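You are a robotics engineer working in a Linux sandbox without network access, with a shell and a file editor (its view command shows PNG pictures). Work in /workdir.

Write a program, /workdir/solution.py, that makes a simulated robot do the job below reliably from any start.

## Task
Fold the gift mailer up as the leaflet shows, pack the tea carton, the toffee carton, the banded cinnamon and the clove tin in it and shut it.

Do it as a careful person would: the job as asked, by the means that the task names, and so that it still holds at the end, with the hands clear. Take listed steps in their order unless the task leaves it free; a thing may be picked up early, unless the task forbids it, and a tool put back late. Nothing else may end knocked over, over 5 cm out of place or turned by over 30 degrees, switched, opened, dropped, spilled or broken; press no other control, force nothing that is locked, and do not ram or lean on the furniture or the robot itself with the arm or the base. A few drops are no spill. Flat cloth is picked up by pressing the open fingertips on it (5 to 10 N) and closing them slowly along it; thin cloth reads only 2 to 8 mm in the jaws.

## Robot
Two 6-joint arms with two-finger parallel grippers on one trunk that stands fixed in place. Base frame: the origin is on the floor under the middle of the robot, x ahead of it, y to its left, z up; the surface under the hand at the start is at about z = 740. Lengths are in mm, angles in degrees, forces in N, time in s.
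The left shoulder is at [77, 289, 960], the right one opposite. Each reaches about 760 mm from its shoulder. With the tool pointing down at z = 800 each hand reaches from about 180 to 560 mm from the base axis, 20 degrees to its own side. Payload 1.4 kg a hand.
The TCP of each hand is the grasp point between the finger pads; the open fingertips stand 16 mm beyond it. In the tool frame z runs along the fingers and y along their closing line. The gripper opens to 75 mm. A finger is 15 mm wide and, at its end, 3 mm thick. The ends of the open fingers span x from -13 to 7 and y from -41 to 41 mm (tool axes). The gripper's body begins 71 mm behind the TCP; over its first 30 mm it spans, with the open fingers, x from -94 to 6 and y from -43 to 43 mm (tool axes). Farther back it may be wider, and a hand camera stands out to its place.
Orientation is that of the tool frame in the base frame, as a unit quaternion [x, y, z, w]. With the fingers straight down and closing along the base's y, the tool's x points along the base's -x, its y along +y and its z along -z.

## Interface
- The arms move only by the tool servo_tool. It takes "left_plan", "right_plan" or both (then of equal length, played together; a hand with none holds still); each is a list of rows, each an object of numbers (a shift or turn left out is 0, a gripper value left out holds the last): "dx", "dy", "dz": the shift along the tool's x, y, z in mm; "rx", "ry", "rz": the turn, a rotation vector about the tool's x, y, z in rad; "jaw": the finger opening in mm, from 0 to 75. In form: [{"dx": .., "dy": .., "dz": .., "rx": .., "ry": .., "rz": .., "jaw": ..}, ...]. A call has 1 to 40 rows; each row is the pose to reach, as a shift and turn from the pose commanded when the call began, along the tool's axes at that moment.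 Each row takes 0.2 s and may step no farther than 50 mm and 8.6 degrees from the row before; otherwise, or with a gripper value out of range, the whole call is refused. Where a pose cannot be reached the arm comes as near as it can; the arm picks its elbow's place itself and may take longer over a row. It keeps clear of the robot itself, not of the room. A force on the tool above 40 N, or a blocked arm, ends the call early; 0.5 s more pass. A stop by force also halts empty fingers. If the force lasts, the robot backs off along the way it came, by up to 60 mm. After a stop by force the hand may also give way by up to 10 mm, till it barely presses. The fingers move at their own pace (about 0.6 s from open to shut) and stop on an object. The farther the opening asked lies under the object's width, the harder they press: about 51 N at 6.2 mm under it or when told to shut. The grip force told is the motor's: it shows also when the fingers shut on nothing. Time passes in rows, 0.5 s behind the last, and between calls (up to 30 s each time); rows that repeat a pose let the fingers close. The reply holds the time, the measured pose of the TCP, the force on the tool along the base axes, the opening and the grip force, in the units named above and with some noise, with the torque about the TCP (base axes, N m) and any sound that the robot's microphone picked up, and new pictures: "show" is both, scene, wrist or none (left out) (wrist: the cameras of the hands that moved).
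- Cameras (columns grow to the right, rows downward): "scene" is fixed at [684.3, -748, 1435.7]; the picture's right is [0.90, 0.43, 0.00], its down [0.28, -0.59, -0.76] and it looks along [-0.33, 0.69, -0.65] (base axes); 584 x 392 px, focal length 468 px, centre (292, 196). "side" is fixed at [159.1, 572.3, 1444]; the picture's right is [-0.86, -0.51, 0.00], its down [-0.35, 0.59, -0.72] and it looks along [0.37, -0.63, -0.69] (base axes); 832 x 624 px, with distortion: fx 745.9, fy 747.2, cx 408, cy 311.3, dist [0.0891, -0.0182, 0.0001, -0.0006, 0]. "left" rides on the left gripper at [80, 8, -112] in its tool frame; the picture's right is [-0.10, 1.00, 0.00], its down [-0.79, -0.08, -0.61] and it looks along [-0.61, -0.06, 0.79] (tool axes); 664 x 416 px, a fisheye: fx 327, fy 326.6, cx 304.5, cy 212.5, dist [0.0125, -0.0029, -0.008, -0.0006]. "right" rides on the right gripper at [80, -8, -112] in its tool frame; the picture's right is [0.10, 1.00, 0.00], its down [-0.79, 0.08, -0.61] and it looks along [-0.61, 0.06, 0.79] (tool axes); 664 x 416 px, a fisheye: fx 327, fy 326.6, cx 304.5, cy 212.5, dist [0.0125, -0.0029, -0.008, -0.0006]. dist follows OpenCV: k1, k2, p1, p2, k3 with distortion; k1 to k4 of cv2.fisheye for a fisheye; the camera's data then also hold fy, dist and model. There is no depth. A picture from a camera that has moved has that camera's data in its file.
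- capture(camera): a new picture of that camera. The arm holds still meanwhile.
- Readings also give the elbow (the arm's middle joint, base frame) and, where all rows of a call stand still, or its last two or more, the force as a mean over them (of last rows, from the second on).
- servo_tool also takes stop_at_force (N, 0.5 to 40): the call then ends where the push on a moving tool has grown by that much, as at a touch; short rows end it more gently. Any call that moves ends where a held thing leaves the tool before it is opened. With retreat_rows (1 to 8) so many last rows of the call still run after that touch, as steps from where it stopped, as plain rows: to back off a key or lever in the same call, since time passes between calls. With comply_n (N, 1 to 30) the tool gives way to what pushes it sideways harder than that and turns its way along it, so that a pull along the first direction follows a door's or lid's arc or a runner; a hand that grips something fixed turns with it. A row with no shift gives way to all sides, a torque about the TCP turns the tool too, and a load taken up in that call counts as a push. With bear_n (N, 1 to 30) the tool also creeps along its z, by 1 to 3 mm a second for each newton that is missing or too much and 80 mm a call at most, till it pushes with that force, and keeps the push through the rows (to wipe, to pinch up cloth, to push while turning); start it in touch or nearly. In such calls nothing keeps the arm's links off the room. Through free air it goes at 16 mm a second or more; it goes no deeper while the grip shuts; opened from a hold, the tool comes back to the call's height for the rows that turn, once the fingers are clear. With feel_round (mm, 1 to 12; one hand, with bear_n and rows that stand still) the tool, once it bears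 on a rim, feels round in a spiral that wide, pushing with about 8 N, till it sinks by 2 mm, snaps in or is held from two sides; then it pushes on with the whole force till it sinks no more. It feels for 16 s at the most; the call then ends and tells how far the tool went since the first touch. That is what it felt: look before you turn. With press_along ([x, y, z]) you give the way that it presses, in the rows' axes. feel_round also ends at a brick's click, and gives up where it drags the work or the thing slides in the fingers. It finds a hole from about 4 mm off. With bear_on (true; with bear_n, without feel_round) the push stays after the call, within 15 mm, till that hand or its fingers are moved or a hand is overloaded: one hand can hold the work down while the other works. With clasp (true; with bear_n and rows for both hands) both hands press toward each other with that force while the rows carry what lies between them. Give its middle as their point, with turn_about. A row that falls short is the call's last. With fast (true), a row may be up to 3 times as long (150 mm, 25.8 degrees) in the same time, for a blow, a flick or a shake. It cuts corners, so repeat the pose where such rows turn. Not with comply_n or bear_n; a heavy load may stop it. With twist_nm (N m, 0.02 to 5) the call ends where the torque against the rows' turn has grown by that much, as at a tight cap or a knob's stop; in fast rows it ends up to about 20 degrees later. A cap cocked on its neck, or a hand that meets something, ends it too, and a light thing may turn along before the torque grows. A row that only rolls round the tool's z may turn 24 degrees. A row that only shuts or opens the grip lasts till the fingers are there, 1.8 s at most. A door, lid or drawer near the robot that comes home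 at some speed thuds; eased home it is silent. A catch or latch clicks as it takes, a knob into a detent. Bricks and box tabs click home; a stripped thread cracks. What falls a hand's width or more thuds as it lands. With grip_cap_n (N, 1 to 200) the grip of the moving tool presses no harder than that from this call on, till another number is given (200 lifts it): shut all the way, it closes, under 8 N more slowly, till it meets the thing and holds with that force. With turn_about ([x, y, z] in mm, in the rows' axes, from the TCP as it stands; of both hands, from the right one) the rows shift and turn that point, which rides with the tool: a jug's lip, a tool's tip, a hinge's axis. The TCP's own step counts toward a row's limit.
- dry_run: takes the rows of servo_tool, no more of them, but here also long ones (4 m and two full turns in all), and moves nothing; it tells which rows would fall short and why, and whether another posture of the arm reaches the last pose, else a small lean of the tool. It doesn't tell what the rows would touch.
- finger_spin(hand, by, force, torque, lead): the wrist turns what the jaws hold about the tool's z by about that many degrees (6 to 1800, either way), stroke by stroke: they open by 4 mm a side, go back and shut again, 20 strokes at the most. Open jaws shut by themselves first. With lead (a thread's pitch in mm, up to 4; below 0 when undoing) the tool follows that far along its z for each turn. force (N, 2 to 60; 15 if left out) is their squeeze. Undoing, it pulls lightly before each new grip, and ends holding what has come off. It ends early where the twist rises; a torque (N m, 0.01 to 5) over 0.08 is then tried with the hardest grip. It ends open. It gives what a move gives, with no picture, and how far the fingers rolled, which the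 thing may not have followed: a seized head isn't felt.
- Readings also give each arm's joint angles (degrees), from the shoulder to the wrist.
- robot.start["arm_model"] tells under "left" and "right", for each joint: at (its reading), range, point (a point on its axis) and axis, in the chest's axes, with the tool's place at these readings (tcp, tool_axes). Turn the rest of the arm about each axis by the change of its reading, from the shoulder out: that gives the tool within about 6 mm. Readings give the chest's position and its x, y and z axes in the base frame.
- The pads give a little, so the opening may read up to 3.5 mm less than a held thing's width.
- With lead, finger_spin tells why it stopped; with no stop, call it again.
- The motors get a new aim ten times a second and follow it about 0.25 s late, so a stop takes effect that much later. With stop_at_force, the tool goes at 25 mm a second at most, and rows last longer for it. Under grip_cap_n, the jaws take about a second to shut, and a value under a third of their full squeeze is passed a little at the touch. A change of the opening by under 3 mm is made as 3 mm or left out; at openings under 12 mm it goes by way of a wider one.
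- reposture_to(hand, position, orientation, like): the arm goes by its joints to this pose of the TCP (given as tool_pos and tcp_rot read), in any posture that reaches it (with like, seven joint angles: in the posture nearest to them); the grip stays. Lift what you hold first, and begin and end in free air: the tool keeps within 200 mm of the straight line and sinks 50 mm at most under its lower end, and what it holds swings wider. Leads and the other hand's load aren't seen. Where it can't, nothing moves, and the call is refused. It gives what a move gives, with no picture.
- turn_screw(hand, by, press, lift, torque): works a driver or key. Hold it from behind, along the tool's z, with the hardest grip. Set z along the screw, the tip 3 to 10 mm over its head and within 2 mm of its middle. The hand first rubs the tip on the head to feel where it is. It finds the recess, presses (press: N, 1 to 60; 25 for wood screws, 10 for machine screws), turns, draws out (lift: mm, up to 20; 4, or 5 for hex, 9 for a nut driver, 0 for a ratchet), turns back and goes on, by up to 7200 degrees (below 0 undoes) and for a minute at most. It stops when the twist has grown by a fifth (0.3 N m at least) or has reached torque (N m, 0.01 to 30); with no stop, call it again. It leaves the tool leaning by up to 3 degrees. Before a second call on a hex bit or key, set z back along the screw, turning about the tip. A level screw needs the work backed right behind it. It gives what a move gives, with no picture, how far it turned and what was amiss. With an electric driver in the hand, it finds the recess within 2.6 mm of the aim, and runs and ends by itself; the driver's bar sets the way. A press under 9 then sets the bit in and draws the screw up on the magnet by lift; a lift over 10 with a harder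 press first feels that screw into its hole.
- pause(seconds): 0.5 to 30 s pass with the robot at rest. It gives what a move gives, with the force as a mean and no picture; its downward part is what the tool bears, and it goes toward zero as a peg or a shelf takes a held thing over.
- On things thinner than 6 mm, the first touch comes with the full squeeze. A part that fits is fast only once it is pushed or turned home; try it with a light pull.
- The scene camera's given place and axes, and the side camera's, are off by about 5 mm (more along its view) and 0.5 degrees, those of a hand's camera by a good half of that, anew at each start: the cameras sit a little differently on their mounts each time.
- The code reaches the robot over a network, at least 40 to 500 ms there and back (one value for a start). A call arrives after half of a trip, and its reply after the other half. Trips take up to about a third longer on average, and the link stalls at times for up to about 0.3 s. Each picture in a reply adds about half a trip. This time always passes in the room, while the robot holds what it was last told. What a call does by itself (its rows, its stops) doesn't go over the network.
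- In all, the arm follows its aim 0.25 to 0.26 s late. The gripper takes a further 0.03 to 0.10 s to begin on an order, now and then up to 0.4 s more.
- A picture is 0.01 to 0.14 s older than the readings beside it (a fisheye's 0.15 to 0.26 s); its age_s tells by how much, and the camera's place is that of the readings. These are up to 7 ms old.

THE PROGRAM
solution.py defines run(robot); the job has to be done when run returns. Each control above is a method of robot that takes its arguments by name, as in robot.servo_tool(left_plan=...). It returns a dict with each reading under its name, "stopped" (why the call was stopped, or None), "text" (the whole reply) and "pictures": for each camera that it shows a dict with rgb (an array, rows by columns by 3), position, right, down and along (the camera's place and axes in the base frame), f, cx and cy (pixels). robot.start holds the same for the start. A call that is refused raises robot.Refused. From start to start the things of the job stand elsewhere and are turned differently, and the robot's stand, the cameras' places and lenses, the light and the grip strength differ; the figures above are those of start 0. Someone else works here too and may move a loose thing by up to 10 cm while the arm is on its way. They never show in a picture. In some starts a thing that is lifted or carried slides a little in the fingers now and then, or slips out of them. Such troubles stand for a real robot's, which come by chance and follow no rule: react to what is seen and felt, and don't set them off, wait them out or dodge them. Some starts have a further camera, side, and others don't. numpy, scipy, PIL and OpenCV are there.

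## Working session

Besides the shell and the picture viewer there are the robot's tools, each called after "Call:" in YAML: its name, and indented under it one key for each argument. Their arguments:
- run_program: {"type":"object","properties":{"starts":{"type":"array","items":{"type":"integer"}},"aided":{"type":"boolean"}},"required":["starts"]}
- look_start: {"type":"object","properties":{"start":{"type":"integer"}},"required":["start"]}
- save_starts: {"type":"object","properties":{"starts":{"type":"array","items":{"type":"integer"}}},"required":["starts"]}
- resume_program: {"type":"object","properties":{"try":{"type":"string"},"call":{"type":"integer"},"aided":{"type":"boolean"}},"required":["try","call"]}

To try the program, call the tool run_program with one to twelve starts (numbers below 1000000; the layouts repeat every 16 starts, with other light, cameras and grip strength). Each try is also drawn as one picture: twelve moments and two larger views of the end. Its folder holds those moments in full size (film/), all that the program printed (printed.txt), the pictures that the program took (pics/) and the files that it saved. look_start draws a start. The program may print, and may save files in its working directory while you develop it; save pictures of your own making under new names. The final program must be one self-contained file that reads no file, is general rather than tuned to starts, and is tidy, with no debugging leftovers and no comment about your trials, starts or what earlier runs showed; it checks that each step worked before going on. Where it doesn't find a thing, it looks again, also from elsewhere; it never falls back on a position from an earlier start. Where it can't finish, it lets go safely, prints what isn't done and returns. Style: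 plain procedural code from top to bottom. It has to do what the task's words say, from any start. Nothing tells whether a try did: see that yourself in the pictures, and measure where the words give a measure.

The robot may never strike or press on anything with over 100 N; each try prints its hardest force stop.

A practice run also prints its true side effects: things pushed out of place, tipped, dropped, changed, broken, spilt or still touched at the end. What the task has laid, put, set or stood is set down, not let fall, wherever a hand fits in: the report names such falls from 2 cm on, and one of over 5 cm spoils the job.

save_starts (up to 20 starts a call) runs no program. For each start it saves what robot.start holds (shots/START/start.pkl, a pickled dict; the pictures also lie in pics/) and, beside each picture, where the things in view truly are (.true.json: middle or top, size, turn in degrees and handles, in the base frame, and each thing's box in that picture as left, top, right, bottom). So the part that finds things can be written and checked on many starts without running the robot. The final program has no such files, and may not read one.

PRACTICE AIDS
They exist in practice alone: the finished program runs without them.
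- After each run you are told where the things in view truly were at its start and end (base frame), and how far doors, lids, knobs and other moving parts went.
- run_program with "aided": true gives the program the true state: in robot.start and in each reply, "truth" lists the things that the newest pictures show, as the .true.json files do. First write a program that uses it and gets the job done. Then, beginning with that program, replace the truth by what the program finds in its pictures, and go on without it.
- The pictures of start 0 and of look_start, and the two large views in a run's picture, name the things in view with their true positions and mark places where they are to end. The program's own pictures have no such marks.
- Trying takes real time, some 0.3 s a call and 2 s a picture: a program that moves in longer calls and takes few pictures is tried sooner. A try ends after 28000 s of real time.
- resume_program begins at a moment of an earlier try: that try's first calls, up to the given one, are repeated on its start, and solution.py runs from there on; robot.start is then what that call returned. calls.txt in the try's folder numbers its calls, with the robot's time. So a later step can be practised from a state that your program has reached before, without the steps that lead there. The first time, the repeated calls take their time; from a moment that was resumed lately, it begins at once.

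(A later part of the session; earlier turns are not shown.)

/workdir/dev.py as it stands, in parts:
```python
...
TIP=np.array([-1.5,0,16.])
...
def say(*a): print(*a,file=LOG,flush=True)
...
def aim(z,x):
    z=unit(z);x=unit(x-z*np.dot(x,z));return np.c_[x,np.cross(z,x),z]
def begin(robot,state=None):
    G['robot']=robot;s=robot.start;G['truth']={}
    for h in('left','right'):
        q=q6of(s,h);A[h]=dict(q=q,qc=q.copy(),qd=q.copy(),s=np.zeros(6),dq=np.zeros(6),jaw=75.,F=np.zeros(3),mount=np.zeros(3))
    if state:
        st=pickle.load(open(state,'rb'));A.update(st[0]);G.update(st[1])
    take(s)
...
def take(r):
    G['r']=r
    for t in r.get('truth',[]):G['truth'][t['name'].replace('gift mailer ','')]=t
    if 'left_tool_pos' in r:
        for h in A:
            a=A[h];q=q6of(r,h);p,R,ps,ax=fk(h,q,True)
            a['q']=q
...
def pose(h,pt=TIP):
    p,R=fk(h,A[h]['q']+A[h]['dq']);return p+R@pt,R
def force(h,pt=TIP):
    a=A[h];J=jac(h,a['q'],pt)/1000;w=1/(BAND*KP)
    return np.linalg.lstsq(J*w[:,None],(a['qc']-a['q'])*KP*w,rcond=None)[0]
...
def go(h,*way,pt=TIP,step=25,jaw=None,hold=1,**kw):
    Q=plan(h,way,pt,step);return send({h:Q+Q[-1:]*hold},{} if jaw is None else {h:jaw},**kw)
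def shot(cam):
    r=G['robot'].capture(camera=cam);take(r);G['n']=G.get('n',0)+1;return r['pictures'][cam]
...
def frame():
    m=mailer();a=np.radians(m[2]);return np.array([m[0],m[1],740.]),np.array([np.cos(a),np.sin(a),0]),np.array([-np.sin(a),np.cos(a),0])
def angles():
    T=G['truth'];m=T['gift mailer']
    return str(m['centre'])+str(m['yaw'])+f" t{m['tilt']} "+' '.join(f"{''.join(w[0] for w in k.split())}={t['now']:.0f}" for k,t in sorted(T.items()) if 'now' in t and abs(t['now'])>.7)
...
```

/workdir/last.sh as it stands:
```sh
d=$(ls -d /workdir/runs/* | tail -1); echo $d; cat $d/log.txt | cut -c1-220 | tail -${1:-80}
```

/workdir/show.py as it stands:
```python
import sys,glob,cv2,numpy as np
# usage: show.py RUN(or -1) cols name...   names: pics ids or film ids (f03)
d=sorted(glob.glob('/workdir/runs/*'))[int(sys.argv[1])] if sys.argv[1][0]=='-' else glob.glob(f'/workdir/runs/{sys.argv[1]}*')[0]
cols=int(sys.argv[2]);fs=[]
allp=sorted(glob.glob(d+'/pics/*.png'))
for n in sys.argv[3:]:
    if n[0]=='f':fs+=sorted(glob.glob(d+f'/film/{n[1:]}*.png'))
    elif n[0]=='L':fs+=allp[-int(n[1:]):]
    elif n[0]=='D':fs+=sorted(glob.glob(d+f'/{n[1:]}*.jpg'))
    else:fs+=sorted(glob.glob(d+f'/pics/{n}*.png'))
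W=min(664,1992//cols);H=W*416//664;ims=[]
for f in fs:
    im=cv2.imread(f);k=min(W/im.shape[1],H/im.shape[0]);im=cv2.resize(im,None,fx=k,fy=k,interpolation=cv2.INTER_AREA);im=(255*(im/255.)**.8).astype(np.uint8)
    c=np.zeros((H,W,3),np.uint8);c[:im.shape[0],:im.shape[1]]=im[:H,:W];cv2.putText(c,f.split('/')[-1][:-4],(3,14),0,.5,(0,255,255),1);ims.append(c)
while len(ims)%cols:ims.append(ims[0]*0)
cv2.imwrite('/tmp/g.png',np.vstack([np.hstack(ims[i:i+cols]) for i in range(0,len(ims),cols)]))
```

```bash
cd /workdir && cat > solution.py <<'E'
import sys; sys.path.insert(0,'/workdir')
from dev import *
def D(out,a):return out*np.cos(np.radians(a))+Z*np.sin(np.radians(a))
def lift(h,name,hinge,out,L,tilt,fn,angs,xs,lean=0):
    RR=aim(-Z-np.tan(np.radians(tilt))*out+lean*xs,xs)
    sg=-np.sign(RR[:,1]@out);pt=np.array([-1.5,-sg*37.5,16])
    def rep(tag):
        p=pose(h,pt)[0]-hinge;f=force(h,pt);say(tag,np.array([p@out,p[2]]),np.array([f@out,f[2]]),angles(),[G['truth'][n]['now'] for n in name])
    e=hinge+out*L
    say('---',name,tilt,fn,pt)
    go(h,(e+10*out+30*Z,RR),pt=pt,jaw=75,hold=3)
    go(h,(e+8*out+1*Z,RR),step=10,pt=pt)
    for F in(2,4,6,9):
        go(h,(e+8*out+1*Z,RR,-F*Z),step=10,pt=pt);rep(f'dn{F}')
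    z0=pose(h,pt)[0][2]-740
    go(h,(e+z0*Z,RR,-5*Z-2*out),(e+z0*Z,RR,-5*Z-(fn+2)*out),step=3,pt=pt);rep('in')
    shot(h)
    go(h,(e+z0*Z,RR,-2*Z-fn*out),step=3,pt=pt);rep('in')
    for a in angs:
        d=D(out,a)
        go(h,(hinge+L*d+z0*Z,RR,-d*fn),step=1,pt=pt);rep(a)
        if (pose(h,pt)[0]-hinge)@d<L-10:break
    p=pose(h,pt)[0]
    go(h,(p,RR),(e+out*25+(p[2]-738)*Z,RR),pt=pt);rep('rel')
def run(robot):
    begin(robot,'/workdir/s0.pkl');o,u,v=frame()
    RL=aim(-Z-.6*v-.1*u,v)
    go('left',(o+30*u+40*v+30*Z,RL),(o+0*u+80*v+30*Z,RL),(o+0*u+80*v+3*Z,RL),(o+0*u+80*v+3*Z,RL,-18*Z))
    for tilt,fn in((10,3),):
        lift('right',['front wall'],o-56.5*u-50*v,-u,62.8,tilt,fn,(0,1,2,3,4,6,8,10,15,20,30),-v)
    for tilt,fn in((10,3),):
        lift('right',['right outer wall','right wall top','right inner wall'],o-103.2*v,-v,130.5,tilt,fn,(0,.5,1,1.5,2,3,5,8,12,16),-u)
E
```

```text
(no output)
```

Call:
resume_program:
  try: "006_start0"
  call: 13
  aided: true

```text
start 0: the program ran to its end; ended at 90 s after 38 calls; force stops 0; side effects: gift is still touched; picture: runs/012_start0/film.png
truly, at the start (base frame, mm): gift mailer middle [407.0, -79.0, 741.0], turned -86.0 degrees; tea carton middle [349.0, 224.0, 750.0], turned -67.0 degrees; gift mailer inside top [411.0, -79.0, 743.0], turned -86.0 degrees; toffee carton middle [481.0, 204.0, 749.0], turned -55.0 degrees; banded cinnamon middle [443.0, -408.0, 749.0], turned 21.0 degrees; clove tin middle [331.0, -341.0, 749.0], turned -28.0 degrees; gift mailer left front ear middle [312.0, 40.0, 741.0], turned to -0.0 degrees (shut 90.0, open 0.0); gift mailer left wall top middle [396.0, 90.0, 741.0], turned to 0.0 degrees (shut 90.0, open 0.0); gift mailer left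 inner wall middle [394.0, 124.0, 741.0], turned to 0.0 degrees (shut 90.0, open 0.0); gift mailer left outer wall middle [398.0, 55.0, 741.0], turned to -0.0 degrees (shut 90.0, open 0.0); gift mailer right front ear middle [329.0, -210.0, 741.0], turned to -0.0 degrees (shut 90.0, open 0.0); gift mailer left back ear middle [485.0, 51.0, 741.0], turned to 0.0 degrees (shut 90.0, open 0.0); gift mailer right outer wall middle [416.0, -214.0, 741.0], turned to -0.0 degrees (shut 90.0, open 0.0); gift mailer right wall top middle [418.0, -249.0, 741.0], turned to 0.0 degrees (shut 90.0, open 0.0); gift mailer right inner wall middle [420.0, -283.0, 741.0], turned to 0.0 degrees (shut 90.0, open 0.0); gift mailer front wall middle [319.0, -85.0, 741.0], turned to 0.0 degrees (shut 90.0, open 0.0)
truly, at the end (base frame, mm): gift mailer middle [407.0, -79.0, 741.0], turned -86.0 degrees; tea carton middle [349.0, 224.0, 750.0], turned -67.0 degrees; gift mailer inside top [411.0, -78.0, 743.0], turned -86.0 degrees; toffee carton middle [481.0, 204.0, 749.0], turned -55.0 degrees; banded cinnamon middle [443.0, -408.0, 749.0], turned 21.0 degrees; clove tin middle [331.0, -341.0, 749.0], turned -28.0 degrees; gift mailer left outer wall middle [397.0, 56.0, 742.0], turned to 0.0 degrees (shut 90.0, open 0.0); gift mailer right inner wall middle [421.0, -282.0, 742.0], turned to 0.1 degrees (shut 90.0, open 0.0); gift mailer right wall top middle [419.0, -248.0, 742.0], turned to -0.1 degrees (shut 90.0, open 0.0); gift mailer left wall top middle [395.0, 91.0, 742.0], turned to -0.0 degrees (shut 90.0, open 0.0); gift mailer left back ear middle [485.0, 52.0, 742.0], turned to 0.0 degrees (shut 90.0, open 0.0); gift mailer left front ear middle [312.0, 40.0, 742.0],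 turned to 0.0 degrees (shut 90.0, open 0.0); gift mailer right outer wall middle [416.0, -213.0, 742.0], turned to 0.0 degrees (shut 90.0, open 0.0); gift mailer back wall middle [495.0, -72.0, 741.0], turned to 0.0 degrees (shut 90.0, open 0.0); gift mailer left inner wall middle [393.0, 125.0, 742.0], turned to -0.0 degrees (shut 90.0, open 0.0); gift mailer front wall middle [319.0, -85.0, 742.0], turned to 1.0 degrees (shut 90.0, open 0.0)
truly, parts that move: gift mailer left front ear turns from 90 (shut) to 0 (open) degrees: -0 at the start, -0 to -0 on the way, 0 at the end; gift mailer left wall top turns from 90 (shut) to 0 (open) degrees: 0 at the start, 0 to 0 on the way, -0 at the end; gift mailer left inner wall turns from 90 (shut) to 0 (open) degrees: 0 at the start, 0 to 0 on the way, -0 at the end; gift mailer left outer wall turns from 90 (shut) to 0 (open) degrees: -0 at the start, -0 to -0 on the way, 0 at the end; gift mailer right front ear turns from 90 (shut) to 0 (open) degrees: -0 at the start, -0 to -0 on the way, 0 at the end; gift mailer left back ear turns from 90 (shut) to 0 (open) degrees: 0 at the start, 0 to 0 on the way, 0 at the end; gift mailer right outer wall turns from 90 (shut) to 0 (open) degrees: -0 at the start, -0 to 6.4 on the way, 0 at the end; gift mailer right wall top turns from 90 (shut) to 0 (open) degrees: 0 at the start, -0.1 to 7.4 on the way, -0.1 at the end
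```

```bash
cd /workdir && sh last.sh; python3 show.py -1 2 L2
```

```text
/workdir/runs/012_start0
--- ['front wall'] 10 3 [-1.5 37.5 16. ]
dn2 [72.2 -1.4] [-0.5 -5. ] [406.0, -79.0, 741.0]-86.0 t0  [0.0]
dn4 [72.2 -1.5] [-0.5 -7.2] [406.0, -79.0, 741.0]-86.0 t0  [0.0]
dn6 [72.1 -1.5] [-0.5 -8.9] [406.0, -79.0, 741.0]-86.0 t0  [0.0]
dn9 [72.9 -2. ] [ -0.5 -11.9] [406.0, -79.0, 741.0]-86.0 t0  [0.0]
in [69.8 -1.4] [-6.3 -8.1] [406.0, -79.0, 741.0]-86.0 t0  [0.0]
in [68.3 -1.3] [-4.4 -6.1] [406.0, -79.0, 741.0]-86.0 t0  [0.0]
0 [61.5 -0.6] [-3.9 -4.2] [406.0, -79.0, 741.0]-86.0 t0  [0.1]
1 [61.5 -0.1] [-2.9  1.3] [406.0, -79.0, 741.0]-86.0 t0  [0.1]
2 [61.   0.1] [-2.8  1.7] [406.0, -79.0, 741.0]-86.0 t0  [0.2]
3 [61.   0.7] [-2.6  2.2] [406.0, -79.0, 741.0]-86.0 t0  [0.3]
4 [61.4  1.2] [-2.6  2.6] [407.0, -79.0, 741.0]-86.0 t0 fw=1 [1.1]
6 [61.3  3.1] [-2.5  3. ] [407.0, -79.0, 741.0]-86.0 t0 fw=3 [2.7]
8 [45.3 11.2] [-0.7  2.4] [407.0, -79.0, 741.0]-86.0 t0 fw=1 [1.1]
rel [87.6 13.8] [-0.3  0.6] [407.0, -79.0, 741.0]-86.0 t0 fw=1 [1.1]
--- ['right outer wall', 'right wall top', 'right inner wall'] 10 3 [ -1.5 -37.5  16. ]
dn2 [138.8  -3.4] [-0.5 -2.3] [407.0, -79.0, 741.0]-86.0 t0 fw=1 [-0.0, -0.0, -0.0]
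dn4 [138.8  -4. ] [-0.5 -4.1] [407.0, -79.0, 741.0]-86.0 t0 fw=1 [-0.0, -0.0, -0.0]
dn6 [138.4  -4.1] [-0.5 -6.2] [407.0, -79.0, 741.0]-86.0 t0 fw=1 [-0.0, -0.0, -0.0]
dn9 [138.8  -4.7] [-0.5 -8.9] [407.0, -79.0, 741.0]-86.0 t0 fw=1 [-0.0, -0.0, -0.0]
in [135.5  -4.6] [-5.9 -7.9] [407.0, -79.0, 741.0]-86.0 t0 fw=1 [-0.0, -0.0, -0.0]
in [136.1  -3.9] [-4.1 -5.3] [407.0, -79.0, 741.0]-86.0 t0 fw=1 [0.0, -0.0, -0.0]
0 [136.1  -3.9] [-4.1 -3.3] [407.0, -79.0, 741.0]-86.0 t0 fw=1 [0.0, -0.0, -0.0]
0.5 [136.3  -3.1] [-4.3  0.5] [407.0, -79.0, 741.0]-86.0 t0 fw=1 [0.0, -0.0, -0.0]
1 [136.3  -2.5] [-4.4  2.2] [407.0, -79.0, 741.0]-86.0 t0 fw=1 [0.0, -0.0, -0.0]
1.5 [135.7  -1.7] [-4.4  2.3] [407.0, -79.0, 741.0]-86.0 t0 fw=1 [0.3, -0.0, -0.0]
2 [136.4  -1. ] [-4.6  3.1] [407.0, -79.0, 741.0]-86.0 t0 fw=1 [0.5, 0.0, 0.0]
3 [136.4  -0.6] [-4.6  4.5] [407.0, -79.0, 741.0]-86.0 t0 fw=1 row=1 [0.8, 0.0, 0.0]
5 [135.7   4.5] [-4.6  4.3] [407.0, -79.0, 741.0]-86.0 t0 fw=1 row=2 rwt=1 [2.1, 0.9, 0.6]
8 [135.7  10.3] [-4.6  4.5] [407.0, -79.0, 741.0]-86.0 t0 fw=1 riw=2 row=3 rwt=2 [3.4, 2.3, 2.0]
12 [134.1  19.7] [-4.5  4.2] [407.0, -79.0, 741.0]-86.0 t0 fw=1 riw=4 row=5 rwt=5 [5.2, 4.7, 4.3]
16 [131.9  28.2] [-4.5  4.4] [407.0, -79.0, 741.0]-86.0 t0 fw=1 riw=7 row=6 rwt=7 [6.4, 7.4, 6.9]
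rel [159.2  31.3] [-0.8 -0.5] [407.0, -78.0, 741.0]-86.0 t0 fw=1 [0.0, -0.1, 0.1]
```

View /tmp/g.png

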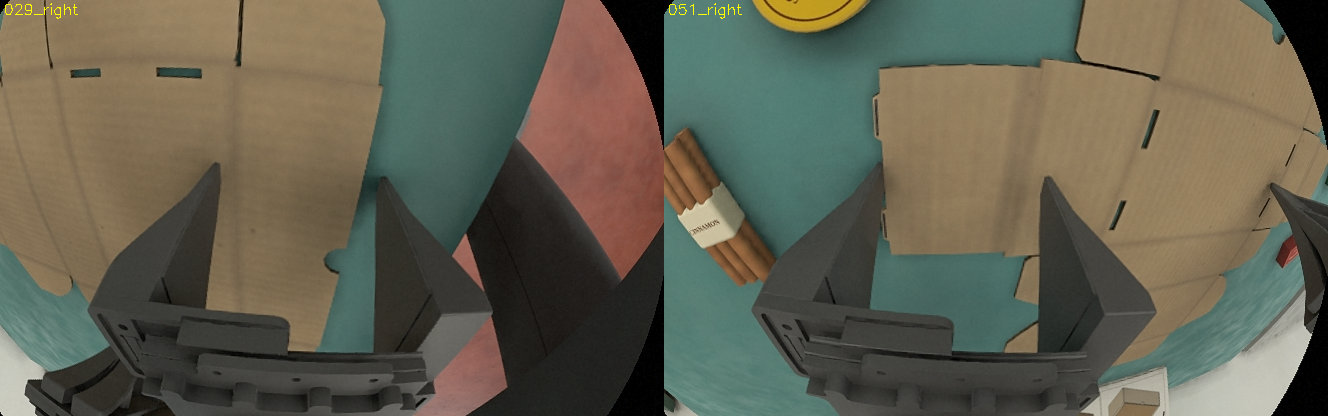

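```bash
cd /workdir && cat > solution.py <<'E'
import sys; sys.path.insert(0,'/workdir')
from dev import *
def D(out,a):return out*np.cos(np.radians(a))+Z*np.sin(np.radians(a))
def lift(h,name,hinge,out,L,tilt,fn,angs,xs,lean=0):
    RR=aim(-Z-np.tan(np.radians(tilt))*out+lean*xs,xs)
    sg=-np.sign(RR[:,1]@out);pt=np.array([-1.5,-sg*37.5,16])
    def rep(tag):
        p=pose(h,pt)[0]-hinge;f=force(h,pt);say(tag,np.array([p@out,p[2]]),np.array([f@out,f[2]]),angles(),[G['truth'][n]['now'] for n in name])
    e=hinge+out*L
    say('---',name,tilt,fn,pt)
    go(h,(e+10*out+30*Z,RR),pt=pt,jaw=75,hold=3)
    go(h,(e+6*out+1*Z,RR),(e+6*out+1*Z,RR,-6*Z),step=10,pt=pt);rep('dn')
    z0=pose(h,pt)[0][2]-740
    go(h,(e+z0*Z,RR,-2*Z),(e+z0*Z,RR,-1*Z-fn*out),step=3,pt=pt);rep('in')
    for a in angs:
        d=D(out,a)
        go(h,(hinge+L*d+z0*Z,RR,-d*fn+D(out,a+90)*1.5),step=1.5,pt=pt);rep(a)
        if (pose(h,pt)[0]-hinge)@d<L-10:break
    return rep,RR,pt
def run(robot):
    begin(robot,'/workdir/s0.pkl');o,u,v=frame()
    RL=aim(-Z-.6*v-.1*u,v)
    go('left',(o+30*u+40*v+30*Z,RL),(o+10*u+60*v+30*Z,RL),(o+10*u+60*v+3*Z,RL),(o+10*u+60*v+3*Z,RL,-24*Z))
    hinge=o-56.5*u-40*v
    rep,RR,pt=lift('right',['front wall'],hinge,-u,62.8,10,7,(0,2,4,6,8,10,15,20,30),-v)
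    shot('right');shot('scene')
E
```

```text
(no output)
```

Call:
resume_program:
  try: "006_start0"
  call: 13
  aided: true

```text
start 0: the program ran to its end; ended at 47 s after 13 calls; force stops 0; side effects: gift is still touched; picture: runs/013_start0/film.png
truly, at the start (base frame, mm): gift mailer middle [407.0, -79.0, 741.0], turned -86.0 degrees; tea carton middle [349.0, 224.0, 750.0], turned -67.0 degrees; gift mailer inside top [411.0, -79.0, 743.0], turned -86.0 degrees; toffee carton middle [481.0, 204.0, 749.0], turned -55.0 degrees; banded cinnamon middle [443.0, -408.0, 749.0], turned 21.0 degrees; clove tin middle [331.0, -341.0, 749.0], turned -28.0 degrees; gift mailer left front ear middle [312.0, 40.0, 741.0], turned to -0.0 degrees (shut 90.0, open 0.0); gift mailer left wall top middle [396.0, 90.0, 741.0], turned to 0.0 degrees (shut 90.0, open 0.0); gift mailer left inner wall middle [394.0, 124.0, 741.0], turned to 0.0 degrees (shut 90.0, open 0.0); gift mailer left outer wall middle [398.0, 55.0, 741.0], turned to -0.0 degrees (shut 90.0, open 0.0); gift mailer right front ear middle [329.0, -210.0, 741.0], turned to -0.0 degrees (shut 90.0, open 0.0); gift mailer left back ear middle [485.0, 51.0, 741.0], turned to 0.0 degrees (shut 90.0, open 0.0); gift mailer right outer wall middle [416.0, -214.0, 741.0], turned to -0.0 degrees (shut 90.0, open 0.0); gift mailer right wall top middle [418.0, -249.0, 741.0], turned to 0.0 degrees (shut 90.0, open 0.0); gift mailer right inner wall middle [420.0, -283.0, 741.0], turned to 0.0 degrees (shut 90.0, open 0.0); gift mailer front wall middle [319.0, -85.0, 741.0], turned to 0.0 degrees (shut 90.0, open 0.0)
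truly, at the end (base frame, mm): gift mailer middle [408.0, -79.0, 741.0], turned -86.0 degrees; tea carton middle [349.0, 224.0, 750.0], turned -67.0 degrees; gift mailer inside top [412.0, -78.0, 743.0], turned -86.0 degrees; toffee carton middle [481.0, 204.0, 749.0], turned -55.0 degrees; banded cinnamon middle [443.0, -408.0, 749.0], turned 21.0 degrees; clove tin middle [331.0, -341.0, 749.0], turned -28.0 degrees; gift mailer front wall middle [321.0, -85.0, 742.0], turned to 0.0 degrees (shut 90.0, open 0.0); gift mailer left outer wall middle [397.0, 56.0, 742.0], turned to 0.0 degrees (shut 90.0, open 0.0); gift mailer left back ear middle [485.0, 53.0, 742.0], turned to 0.0 degrees (shut 90.0, open 0.0); gift mailer back wall middle [496.0, -72.0, 741.0], turned to 0.0 degrees (shut 90.0, open 0.0); gift mailer right front ear middle [331.0, -210.0, 742.0], turned to 0.1 degrees (shut 90.0, open 0.0); gift mailer left wall top middle [395.0, 91.0, 742.0], turned to -0.0 degrees (shut 90.0, open 0.0); gift mailer left front ear middle [312.0, 39.0, 742.0], turned to 0.0 degrees (shut 90.0, open 0.0); gift mailer right outer wall middle [419.0, -213.0, 742.0], turned to 0.2 degrees (shut 90.0, open 0.0); gift mailer left inner wall middle [392.0, 125.0, 742.0], turned to -0.0 degrees (shut 90.0, open 0.0); gift mailer right wall top middle [421.0, -248.0, 742.0], turned to -0.0 degrees (shut 90.0, open 0.0)
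truly, parts that move: gift mailer left front ear turns from 90 (shut) to 0 (open) degrees: -0 at the start, -0 to -0 on the way, 0 at the end; gift mailer left wall top turns from 90 (shut) to 0 (open) degrees: 0 at the start, 0 to 0 on the way, -0 at the end; gift mailer left inner wall turns from 90 (shut) to 0 (open) degrees: 0 at the start, 0 to 0 on the way, -0 at the end; gift mailer left outer wall turns from 90 (shut) to 0 (open) degrees: -0 at the start, -0 to 0.1 on the way, 0 at the end; gift mailer right front ear turns from 90 (shut) to 0 (open) degrees: -0 at the start, -0 to 0.1 on the way, 0.1 at the end; gift mailer left back ear turns from 90 (shut) to 0 (open) degrees: 0 at the start, 0 to 0 on the way, 0 at the end; gift mailer right outer wall turns from 90 (shut) to 0 (open) degrees: -0 at the start, -0 to 0.2 on the way, 0.2 at the end; gift mailer right wall top turns from 90 (shut) to 0 (open) degrees: 0 at the start, 0 to 0 on the way, -0 at the end
```

```bash
cd /workdir && sh last.sh
```

```text
/workdir/runs/013_start0
--- ['front wall'] 10 7 [-1.5 37.5 16. ]
dn [71.7 -1.7] [-0.5 -8.6] [406.0, -79.0, 741.0]-86.0 t0  [0.0]
in [58.8 -0.2] [-7. -3.] [407.0, -79.0, 741.0]-86.0 t0  [0.1]
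0 [58.7 -0.1] [-7.  -0.5] [407.0, -79.0, 741.0]-86.0 t0  [0.1]
2 [58.4  0.7] [-5.9  5.1] [407.0, -79.0, 741.0]-86.0 t0  [0.5]
4 [57.6  3. ] [-5.8  5. ] [407.0, -79.0, 741.0]-86.0 t0 fw=2 [2.0]
6 [57.8  4.5] [-5.7  5.4] [408.0, -79.0, 741.0]-86.0 t0 fw=3 [3.4]
8 [57.4  6. ] [-5.5  5.9] [408.0, -79.0, 741.0]-86.0 t0 fw=5 [4.8]
10 [57.6  7. ] [-5.3  6.7] [408.0, -79.0, 741.0]-86.0 t0 fw=6 [5.7]
15 [33.9 19.1] [-2.9  3.1] [408.0, -79.0, 741.0]-86.0 t0  [0.0]
```

```bash
cd /workdir
cat > solution.py <<'E'
import sys; sys.path.insert(0,'/workdir')
from dev import *
def rotv(a,deg):return Rot.from_rotvec(np.asarray(a)*np.radians(deg)).as_matrix()
def run(robot):
    begin(robot,'/workdir/s0.pkl');o,u,v=frame();h='right'
    RL=aim(-Z-.6*v-.1*u,v)
    go('left',(o+30*u+40*v+30*Z,RL),(o+10*u+160*v+100*Z,RL))
    RR=aim(-Z+.04*u,-v);sg=np.sign(RR[:,1]@u)
    top=np.array([-1.5,sg*38.7,16]);edge=np.array([-1.5,-sg*38.7,16]);mid=TIP
    def rep(tag):
        r=G['r'];w=r[h+'_grip_width']/2+1.2
        a,R=pose(h,np.array([-1.5,sg*w,16]));b=pose(h,np.array([-1.5,-sg*w,16]))[0];f=force(h,top)
        say(tag,np.array([(a-o)@u,a[2]-740,(b-o)@u,b[2]-740]),np.array([f@u,f[2]]),r[h+'_grip_width'],r[h+'_grasp_force'],angles(),G['truth']['front wall']['now'])
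    c=o-40*v-(119.3+6-37.5)*u
    go(h,(c+25*Z,RR),jaw=75,hold=3)
    go(h,(c+1*Z,RR),(c+1*Z,RR,-12*Z),step=10);rep('dn')
    p,R=pose(h,top)
    go(h,(p,R,-12*Z),(p,R,-25*Z),pt=np.array([-1.5,sg*38.7,16]));rep('top')
    R=rotv(v,-1)@R
    go(h,(p,R,-25*Z),pt=top);rep('tilt')
    go(h,(p,R,-25*Z),pt=top,jaw=50,grip_cap_n=10,hold=5);rep('shut')
    shot(h)
    w=G['r'][h+'_grip_width']/2+1.2;top=np.array([-1.5,sg*w,16]);p,R=pose(h,top)
    for a in(0,3,6,9,12,15,20,25,30,40):
        go(h,(p,rotv(v,a)@R,-25*Z),pt=top);rep(a)
    shot('right');shot('scene')
E
```

```text
(no output)
```

Call:
resume_program:
  try: "006_start0"
  call: 13
  aided: true

```text
start 0: the program crashed; ended at 43 s after 7 calls; force stops 0; side effects: gift is still touched; gift front is still touched; picture: runs/014_start0/film.png
truly, at the start (base frame, mm): gift mailer middle [407.0, -79.0, 741.0], turned -86.0 degrees; tea carton middle [349.0, 224.0, 750.0], turned -67.0 degrees; gift mailer inside top [411.0, -79.0, 743.0], turned -86.0 degrees; toffee carton middle [481.0, 204.0, 749.0], turned -55.0 degrees; banded cinnamon middle [443.0, -408.0, 749.0], turned 21.0 degrees; clove tin middle [331.0, -341.0, 749.0], turned -28.0 degrees; gift mailer left front ear middle [312.0, 40.0, 741.0], turned to -0.0 degrees (shut 90.0, open 0.0); gift mailer left wall top middle [396.0, 90.0, 741.0], turned to 0.0 degrees (shut 90.0, open 0.0); gift mailer left inner wall middle [394.0, 124.0, 741.0], turned to 0.0 degrees (shut 90.0, open 0.0); gift mailer left outer wall middle [398.0, 55.0, 741.0], turned to -0.0 degrees (shut 90.0, open 0.0); gift mailer right front ear middle [329.0, -210.0, 741.0], turned to -0.0 degrees (shut 90.0, open 0.0); gift mailer left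 back ear middle [485.0, 51.0, 741.0], turned to 0.0 degrees (shut 90.0, open 0.0); gift mailer right outer wall middle [416.0, -214.0, 741.0], turned to -0.0 degrees (shut 90.0, open 0.0); gift mailer right wall top middle [418.0, -249.0, 741.0], turned to 0.0 degrees (shut 90.0, open 0.0); gift mailer right inner wall middle [420.0, -283.0, 741.0], turned to 0.0 degrees (shut 90.0, open 0.0); gift mailer front wall middle [319.0, -85.0, 741.0], turned to 0.0 degrees (shut 90.0, open 0.0)
truly, at the end (base frame, mm): gift mailer middle [402.0, -79.0, 742.0], turned -87.0 degrees; tea carton middle [349.0, 224.0, 750.0], turned -67.0 degrees; gift mailer inside top [406.0, -79.0, 743.0], turned -87.0 degrees; toffee carton middle [481.0, 204.0, 749.0], turned -55.0 degrees; banded cinnamon middle [443.0, -408.0, 749.0], turned 21.0 degrees; clove tin middle [331.0, -341.0, 749.0], turned -28.0 degrees; gift mailer front wall middle [315.0, -85.0, 742.0], turned to 0.1 degrees (shut 90.0, open 0.0); gift mailer right front ear middle [323.0, -209.0, 742.0], turned to 0.0 degrees (shut 90.0, open 0.0); gift mailer left wall top middle [392.0, 90.0, 742.0], turned to -0.0 degrees (shut 90.0, open 0.0); gift mailer left outer wall middle [394.0, 55.0, 742.0], turned to 0.0 degrees (shut 90.0, open 0.0); gift mailer left inner wall middle [390.0, 124.0, 742.0], turned to -0.0 degrees (shut 90.0, open 0.0); gift mailer right outer wall middle [410.0, -214.0, 742.0], turned to 0.1 degrees (shut 90.0, open 0.0); gift mailer left back ear middle [481.0, 50.0, 742.0], turned to 0.1 degrees (shut 90.0, open 0.0); gift mailer left front ear middle [308.0, 40.0, 742.0], turned to 0.0 degrees (shut 90.0, open 0.0); gift mailer right wall top middle [412.0, -249.0, 742.0], turned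 to -0.0 degrees (shut 90.0, open 0.0); gift mailer back wall middle [490.0, -74.0, 742.0], turned to -0.0 degrees (shut 90.0, open 0.0)
truly, parts that move: gift mailer left front ear turns from 90 (shut) to 0 (open) degrees: -0 at the start, -0 to -0 on the way, 0 at the end; gift mailer left wall top turns from 90 (shut) to 0 (open) degrees: 0 at the start, 0 to 0 on the way, -0 at the end; gift mailer left inner wall turns from 90 (shut) to 0 (open) degrees: 0 at the start, 0 to 0 on the way, -0 at the end; gift mailer left outer wall turns from 90 (shut) to 0 (open) degrees: -0 at the start, -0 to -0 on the way, 0 at the end; gift mailer right front ear turns from 90 (shut) to 0 (open) degrees: -0 at the start, -0 to -0 on the way, 0 at the end; gift mailer left back ear turns from 90 (shut) to 0 (open) degrees: 0 at the start, 0 to 0.1 on the way, 0.1 at the end; gift mailer right outer wall turns from 90 (shut) to 0 (open) degrees: -0 at the start, -0 to 0.1 on the way, 0.1 at the end; gift mailer right wall top turns from 90 (shut) to 0 (open) degrees: 0 at the start, 0 to 0 on the way, -0 at the end
Traceback (most recent call last):
  File "solution.py", line 23, in run
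    w=G['r'][h+'_grip_width']/2+1.2;top=np.array([-1.5,sg*w,16]);p,R=pose(h,top)
      ~~~~~~^^^^^^^^^^^^^^^^^
KeyError: 'right_grip_width'
```

```bash
cd /workdir && sh last.sh
```

```text
/workdir/runs/014_start0
dn [ -52.    -0.8 -128.8   -3.1] [  2.9 -13.1] 74.4 0.0 [406.0, -79.0, 741.0]-86.0 t0  0.0
top [ -57.7   -4.8 -134.5   -5.6] [  0.9 -28.4] 74.4 0.0 [406.0, -79.0, 741.0]-86.0 t0  0.0
tilt [ -57.9   -3.2 -134.4   -4.7] [  0.4 -23.6] 74.1 0.1 [406.0, -79.0, 742.0]-86.0 t0  0.0
shut [ -63.6   -3.3 -131.9   -4.5] [  0.2 -22.6] 66.0 8.7 [402.0, -79.0, 742.0]-87.0 t0  0.1
```

```bash
cd /workdir && sed -i "s/^    G\['r'\]=r$/    G.setdefault('r',{}).update(r)/" dev.py && grep -n "G.setdefault" dev.py
```

```text
26:    G.setdefault('r',{}).update(r)
```

Call:
resume_program:
  try: "006_start0"
  call: 13
  aided: true

```text
start 0: the program ran to its end; ended at 58 s after 19 calls; force stops 0; side effects: gift is still touched; gift front is still touched; picture: runs/015_start0/film.png
truly, at the start (base frame, mm): gift mailer middle [407.0, -79.0, 741.0], turned -86.0 degrees; tea carton middle [349.0, 224.0, 750.0], turned -67.0 degrees; gift mailer inside top [411.0, -79.0, 743.0], turned -86.0 degrees; toffee carton middle [481.0, 204.0, 749.0], turned -55.0 degrees; banded cinnamon middle [443.0, -408.0, 749.0], turned 21.0 degrees; clove tin middle [331.0, -341.0, 749.0], turned -28.0 degrees; gift mailer left front ear middle [312.0, 40.0, 741.0], turned to -0.0 degrees (shut 90.0, open 0.0); gift mailer left wall top middle [396.0, 90.0, 741.0], turned to 0.0 degrees (shut 90.0, open 0.0); gift mailer left inner wall middle [394.0, 124.0, 741.0], turned to 0.0 degrees (shut 90.0, open 0.0); gift mailer left outer wall middle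 [398.0, 55.0, 741.0], turned to -0.0 degrees (shut 90.0, open 0.0); gift mailer right front ear middle [329.0, -210.0, 741.0], turned to -0.0 degrees (shut 90.0, open 0.0); gift mailer left back ear middle [485.0, 51.0, 741.0], turned to 0.0 degrees (shut 90.0, open 0.0); gift mailer right outer wall middle [416.0, -214.0, 741.0], turned to -0.0 degrees (shut 90.0, open 0.0); gift mailer right wall top middle [418.0, -249.0, 741.0], turned to 0.0 degrees (shut 90.0, open 0.0); gift mailer right inner wall middle [420.0, -283.0, 741.0], turned to 0.0 degrees (shut 90.0, open 0.0); gift mailer front wall middle [319.0, -85.0, 741.0], turned to 0.0 degrees (shut 90.0, open 0.0)
truly, at the end (base frame, mm): gift mailer middle [403.0, -79.0, 741.0], turned -87.0 degrees; tea carton middle [349.0, 224.0, 750.0], turned -67.0 degrees; gift mailer inside top [407.0, -79.0, 743.0], turned -87.0 degrees; toffee carton middle [481.0, 204.0, 749.0], turned -55.0 degrees; banded cinnamon middle [443.0, -408.0, 749.0], turned 21.0 degrees; clove tin middle [331.0, -341.0, 749.0], turned -28.0 degrees; gift mailer front wall middle [322.0, -84.0, 761.0], turned to 39.5 degrees (shut 90.0, open 0.0); gift mailer right front ear middle [331.0, -209.0, 761.0], turned to 0.0 degrees (shut 90.0, open 0.0); gift mailer left wall top middle [393.0, 90.0, 742.0], turned to -0.0 degrees (shut 90.0, open 0.0); gift mailer left outer wall middle [395.0, 55.0, 742.0], turned to 0.1 degrees (shut 90.0, open 0.0); gift mailer left inner wall middle [391.0, 124.0, 742.0], turned to -0.0 degrees (shut 90.0, open 0.0); gift mailer right outer wall middle [411.0, -214.0, 742.0], turned to 0.2 degrees (shut 90.0, open 0.0); gift mailer left front ear middle [316.0, 41.0, 761.0], turned to 0.0 degrees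 (shut 90.0, open 0.0); gift mailer left back ear middle [482.0, 51.0, 742.0], turned to 0.0 degrees (shut 90.0, open 0.0); gift mailer right wall top middle [413.0, -249.0, 742.0], turned to -0.0 degrees (shut 90.0, open 0.0); gift mailer back wall middle [491.0, -74.0, 742.0], turned to -0.0 degrees (shut 90.0, open 0.0)
truly, parts that move: gift mailer left front ear turns from 90 (shut) to 0 (open) degrees: -0 at the start, -0 to -0 on the way, 0 at the end; gift mailer left wall top turns from 90 (shut) to 0 (open) degrees: 0 at the start, 0 to 0 on the way, -0 at the end; gift mailer left inner wall turns from 90 (shut) to 0 (open) degrees: 0 at the start, 0 to 0 on the way, -0 at the end; gift mailer left outer wall turns from 90 (shut) to 0 (open) degrees: -0 at the start, -0 to 0.1 on the way, 0.1 at the end; gift mailer right front ear turns from 90 (shut) to 0 (open) degrees: -0 at the start, -0 to -0 on the way, 0 at the end; gift mailer left back ear turns from 90 (shut) to 0 (open) degrees: 0 at the start, 0 to 0 on the way, 0 at the end; gift mailer right outer wall turns from 90 (shut) to 0 (open) degrees: -0 at the start, -0 to 0.2 on the way, 0.2 at the end; gift mailer right wall top turns from 90 (shut) to 0 (open) degrees: 0 at the start, 0 to 0 on the way, -0 at the end
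```

```bash
cd /workdir && sh last.sh
```

```text
/workdir/runs/015_start0
dn [ -52.    -0.8 -128.8   -3.1] [  2.9 -13.1] 74.4 0.0 [406.0, -79.0, 741.0]-86.0 t0  0.0
top [ -57.7   -4.8 -134.5   -5.6] [  0.9 -28.4] 74.4 0.0 [406.0, -79.0, 741.0]-86.0 t0  0.0
tilt [ -58.2   -3.2 -134.7   -4.6] [  0.4 -23.6] 74.1 0.1 [406.0, -79.0, 742.0]-86.0 t0  0.0
shut [ -63.5   -3.3 -131.9   -4.5] [  0.2 -22.6] 66.0 9.0 [402.0, -79.0, 742.0]-87.0 t0  0.1
0 [ -63.7   -2.9 -131.7   -4.2] [ -1. -23.] 65.7 6.4 [402.0, -79.0, 742.0]-87.0 t0  0.1
3 [ -61.3   -3.4 -129.4   -2. ] [ -0.1 -27.9] 65.7 5.6 [402.0, -79.0, 741.0]-87.0 t0 fw=2 2.5
6 [ -60.1   -3.3 -127.7    1.6] [ -0.1 -28.3] 65.4 10.5 [402.0, -79.0, 741.0]-87.0 t0 fw=6 5.9
9 [ -59.9   -3.5 -127.2    4.3] [ -0.6 -27. ] 65.4 10.1 [402.0, -79.0, 741.0]-87.0 t0 fw=9 8.6
12 [ -59.3   -3.4 -125.9    8. ] [ -0.6 -28. ] 65.1 9.1 [402.0, -79.0, 741.0]-87.0 t0 fw=12 12.0
15 [ -58.6   -3.3 -124.6   10.9] [ -0.8 -25.8] 65.1 8.4 [402.0, -79.0, 741.0]-87.0 t0 fw=15 14.8
20 [ -59.    -3.7 -123.1   16.4] [ -0.8 -25.2] 64.8 7.5 [402.0, -79.0, 741.0]-87.0 t0 fw=20 20.4
25 [ -58.9   -3.8 -120.4   21.7] [ -0.8 -25.5] 64.2 9.9 [402.0, -79.0, 741.0]-87.0 t0 fw=26 25.9
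30 [ -58.1   -4.3 -117.1   25.9] [ -0.8 -24.6] 63.9 7.3 [402.0, -79.0, 741.0]-87.0 t0 fw=31 31.0
40 [ -62.9   -4.8 -111.4   33. ] [ -0. -23.] 59.1 9.7 [403.0, -79.0, 741.0]-87.0 t0 fw=40 39.5
```

```bash
cd /workdir
python3 - <<'E'
import cv2,glob,numpy as np,pickle
a=sorted(glob.glob('runs/015*/pics/*.png'))[-2:]+sorted(glob.glob('runs/010*/pics/*.png'))[-4:-2]
ims=[cv2.resize(cv2.imread(f),(830,520),interpolation=cv2.INTER_CUBIC) for f in a]
cv2.imwrite('/tmp/g.png',np.vstack([np.hstack(ims[:2]),np.hstack(ims[2:])]))
for s in range(16):
    st=pickle.load(open(f'shots/{s}/start.pkl','rb'))
    import json
    t=[t for f in glob.glob(f'shots/{s}/pics/*.true.json') for t in json.load(open(f))['things'] if t['name']=='gift mailer'][0]
    print(s,t['foot_top_z'],st['chest position'],[ (k,v['rgb'].shape[:2],round(v['f'])) for k,v in st['pictures'].items()])
E
```

```text
0 [740.0, 743.0] [-0.1, -0.1, 960.0] [('scene', (392, 584), 468), ('right', (416, 664), 327), ('left', (416, 664), 327), ('side', (624, 832), 746)]
1 [740.0, 743.0] [0.0, -0.2, 960.1] [('scene', (392, 584), 538), ('right', (416, 664), 327), ('left', (416, 664), 327), ('side', (624, 832), 794)]
2 [740.0, 743.0] [-0.0, -0.0, 959.9] [('scene', (392, 584), 538), ('right', (416, 664), 327), ('left', (416, 664), 327), ('side', (624, 832), 786)]
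3 [740.0, 743.0] [0.0, -0.0, 960.0] [('scene', (392, 584), 538), ('right', (416, 664), 327), ('left', (416, 664), 327), ('side', (624, 832), 830)]
4 [740.0, 743.0] [-0.1, -0.2, 959.9] [('scene', (392, 584), 538), ('right', (416, 664), 327), ('left', (416, 664), 327), ('side', (624, 832), 787)]
5 [740.0, 743.0] [-0.0, -0.0, 959.9] [('scene', (392, 584), 435), ('right', (416, 664), 327), ('left', (416, 664), 327), ('side', (624, 832), 830)]
6 [740.0, 743.0] [-0.0, 0.1, 960.0] [('scene', (392, 584), 510), ('right', (416, 664), 327), ('left', (416, 664), 327), ('side', (624, 832), 830)]
7 [740.0, 743.0] [0.1, -0.0, 960.1] [('scene', (392, 584), 477), ('right', (416, 664), 327), ('left', (416, 664), 327), ('side', (624, 832), 830)]
8 [740.0, 743.0] [-0.1, -0.0, 960.0] [('scene', (392, 584), 536), ('right', (416, 664), 327), ('left', (416, 664), 327), ('side', (624, 832), 830)]
9 [740.0, 743.0] [-0.0, 0.0, 960.1] [('scene', (392, 584), 420), ('right', (416, 664), 327), ('left', (416, 664), 327), ('side', (624, 832), 660)]
10 [740.0, 743.0] [0.0, 0.1, 960.2] [('scene', (392, 584), 538), ('right', (416, 664), 327), ('left', (416, 664), 327), ('side', (624, 832), 830)]
11 [740.0, 743.0] [0.0, -0.0, 960.1] [('scene', (392, 584), 499), ('right', (416, 664), 327), ('left', (416, 664), 327), ('side', (624, 832), 830)]
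12 [740.0, 743.0] [-0.2, 0.0, 960.0] [('scene', (392, 584), 538), ('right', (416, 664), 327), ('left', (416, 664), 327), ('side', (624, 832), 830)]
13 [740.0, 743.0] [-0.2, 0.2, 960.0] [('scene', (392, 584), 444), ('right', (416, 664), 327), ('left', (416, 664), 327), ('side', (624, 832), 830)]
14 [740.0, 743.0] [0.1, 0.1, 960.0] [('scene', (392, 584), 452), ('right', (416, 664), 327), ('left', (416, 664), 327), ('side', (624, 832), 830)]
15 [740.0, 743.0] [-0.1, -0.1, 960.1] [('scene', (392, 584), 538), ('right', (416, 664), 327), ('left', (416, 664), 327), ('side', (624, 832), 630)]
```

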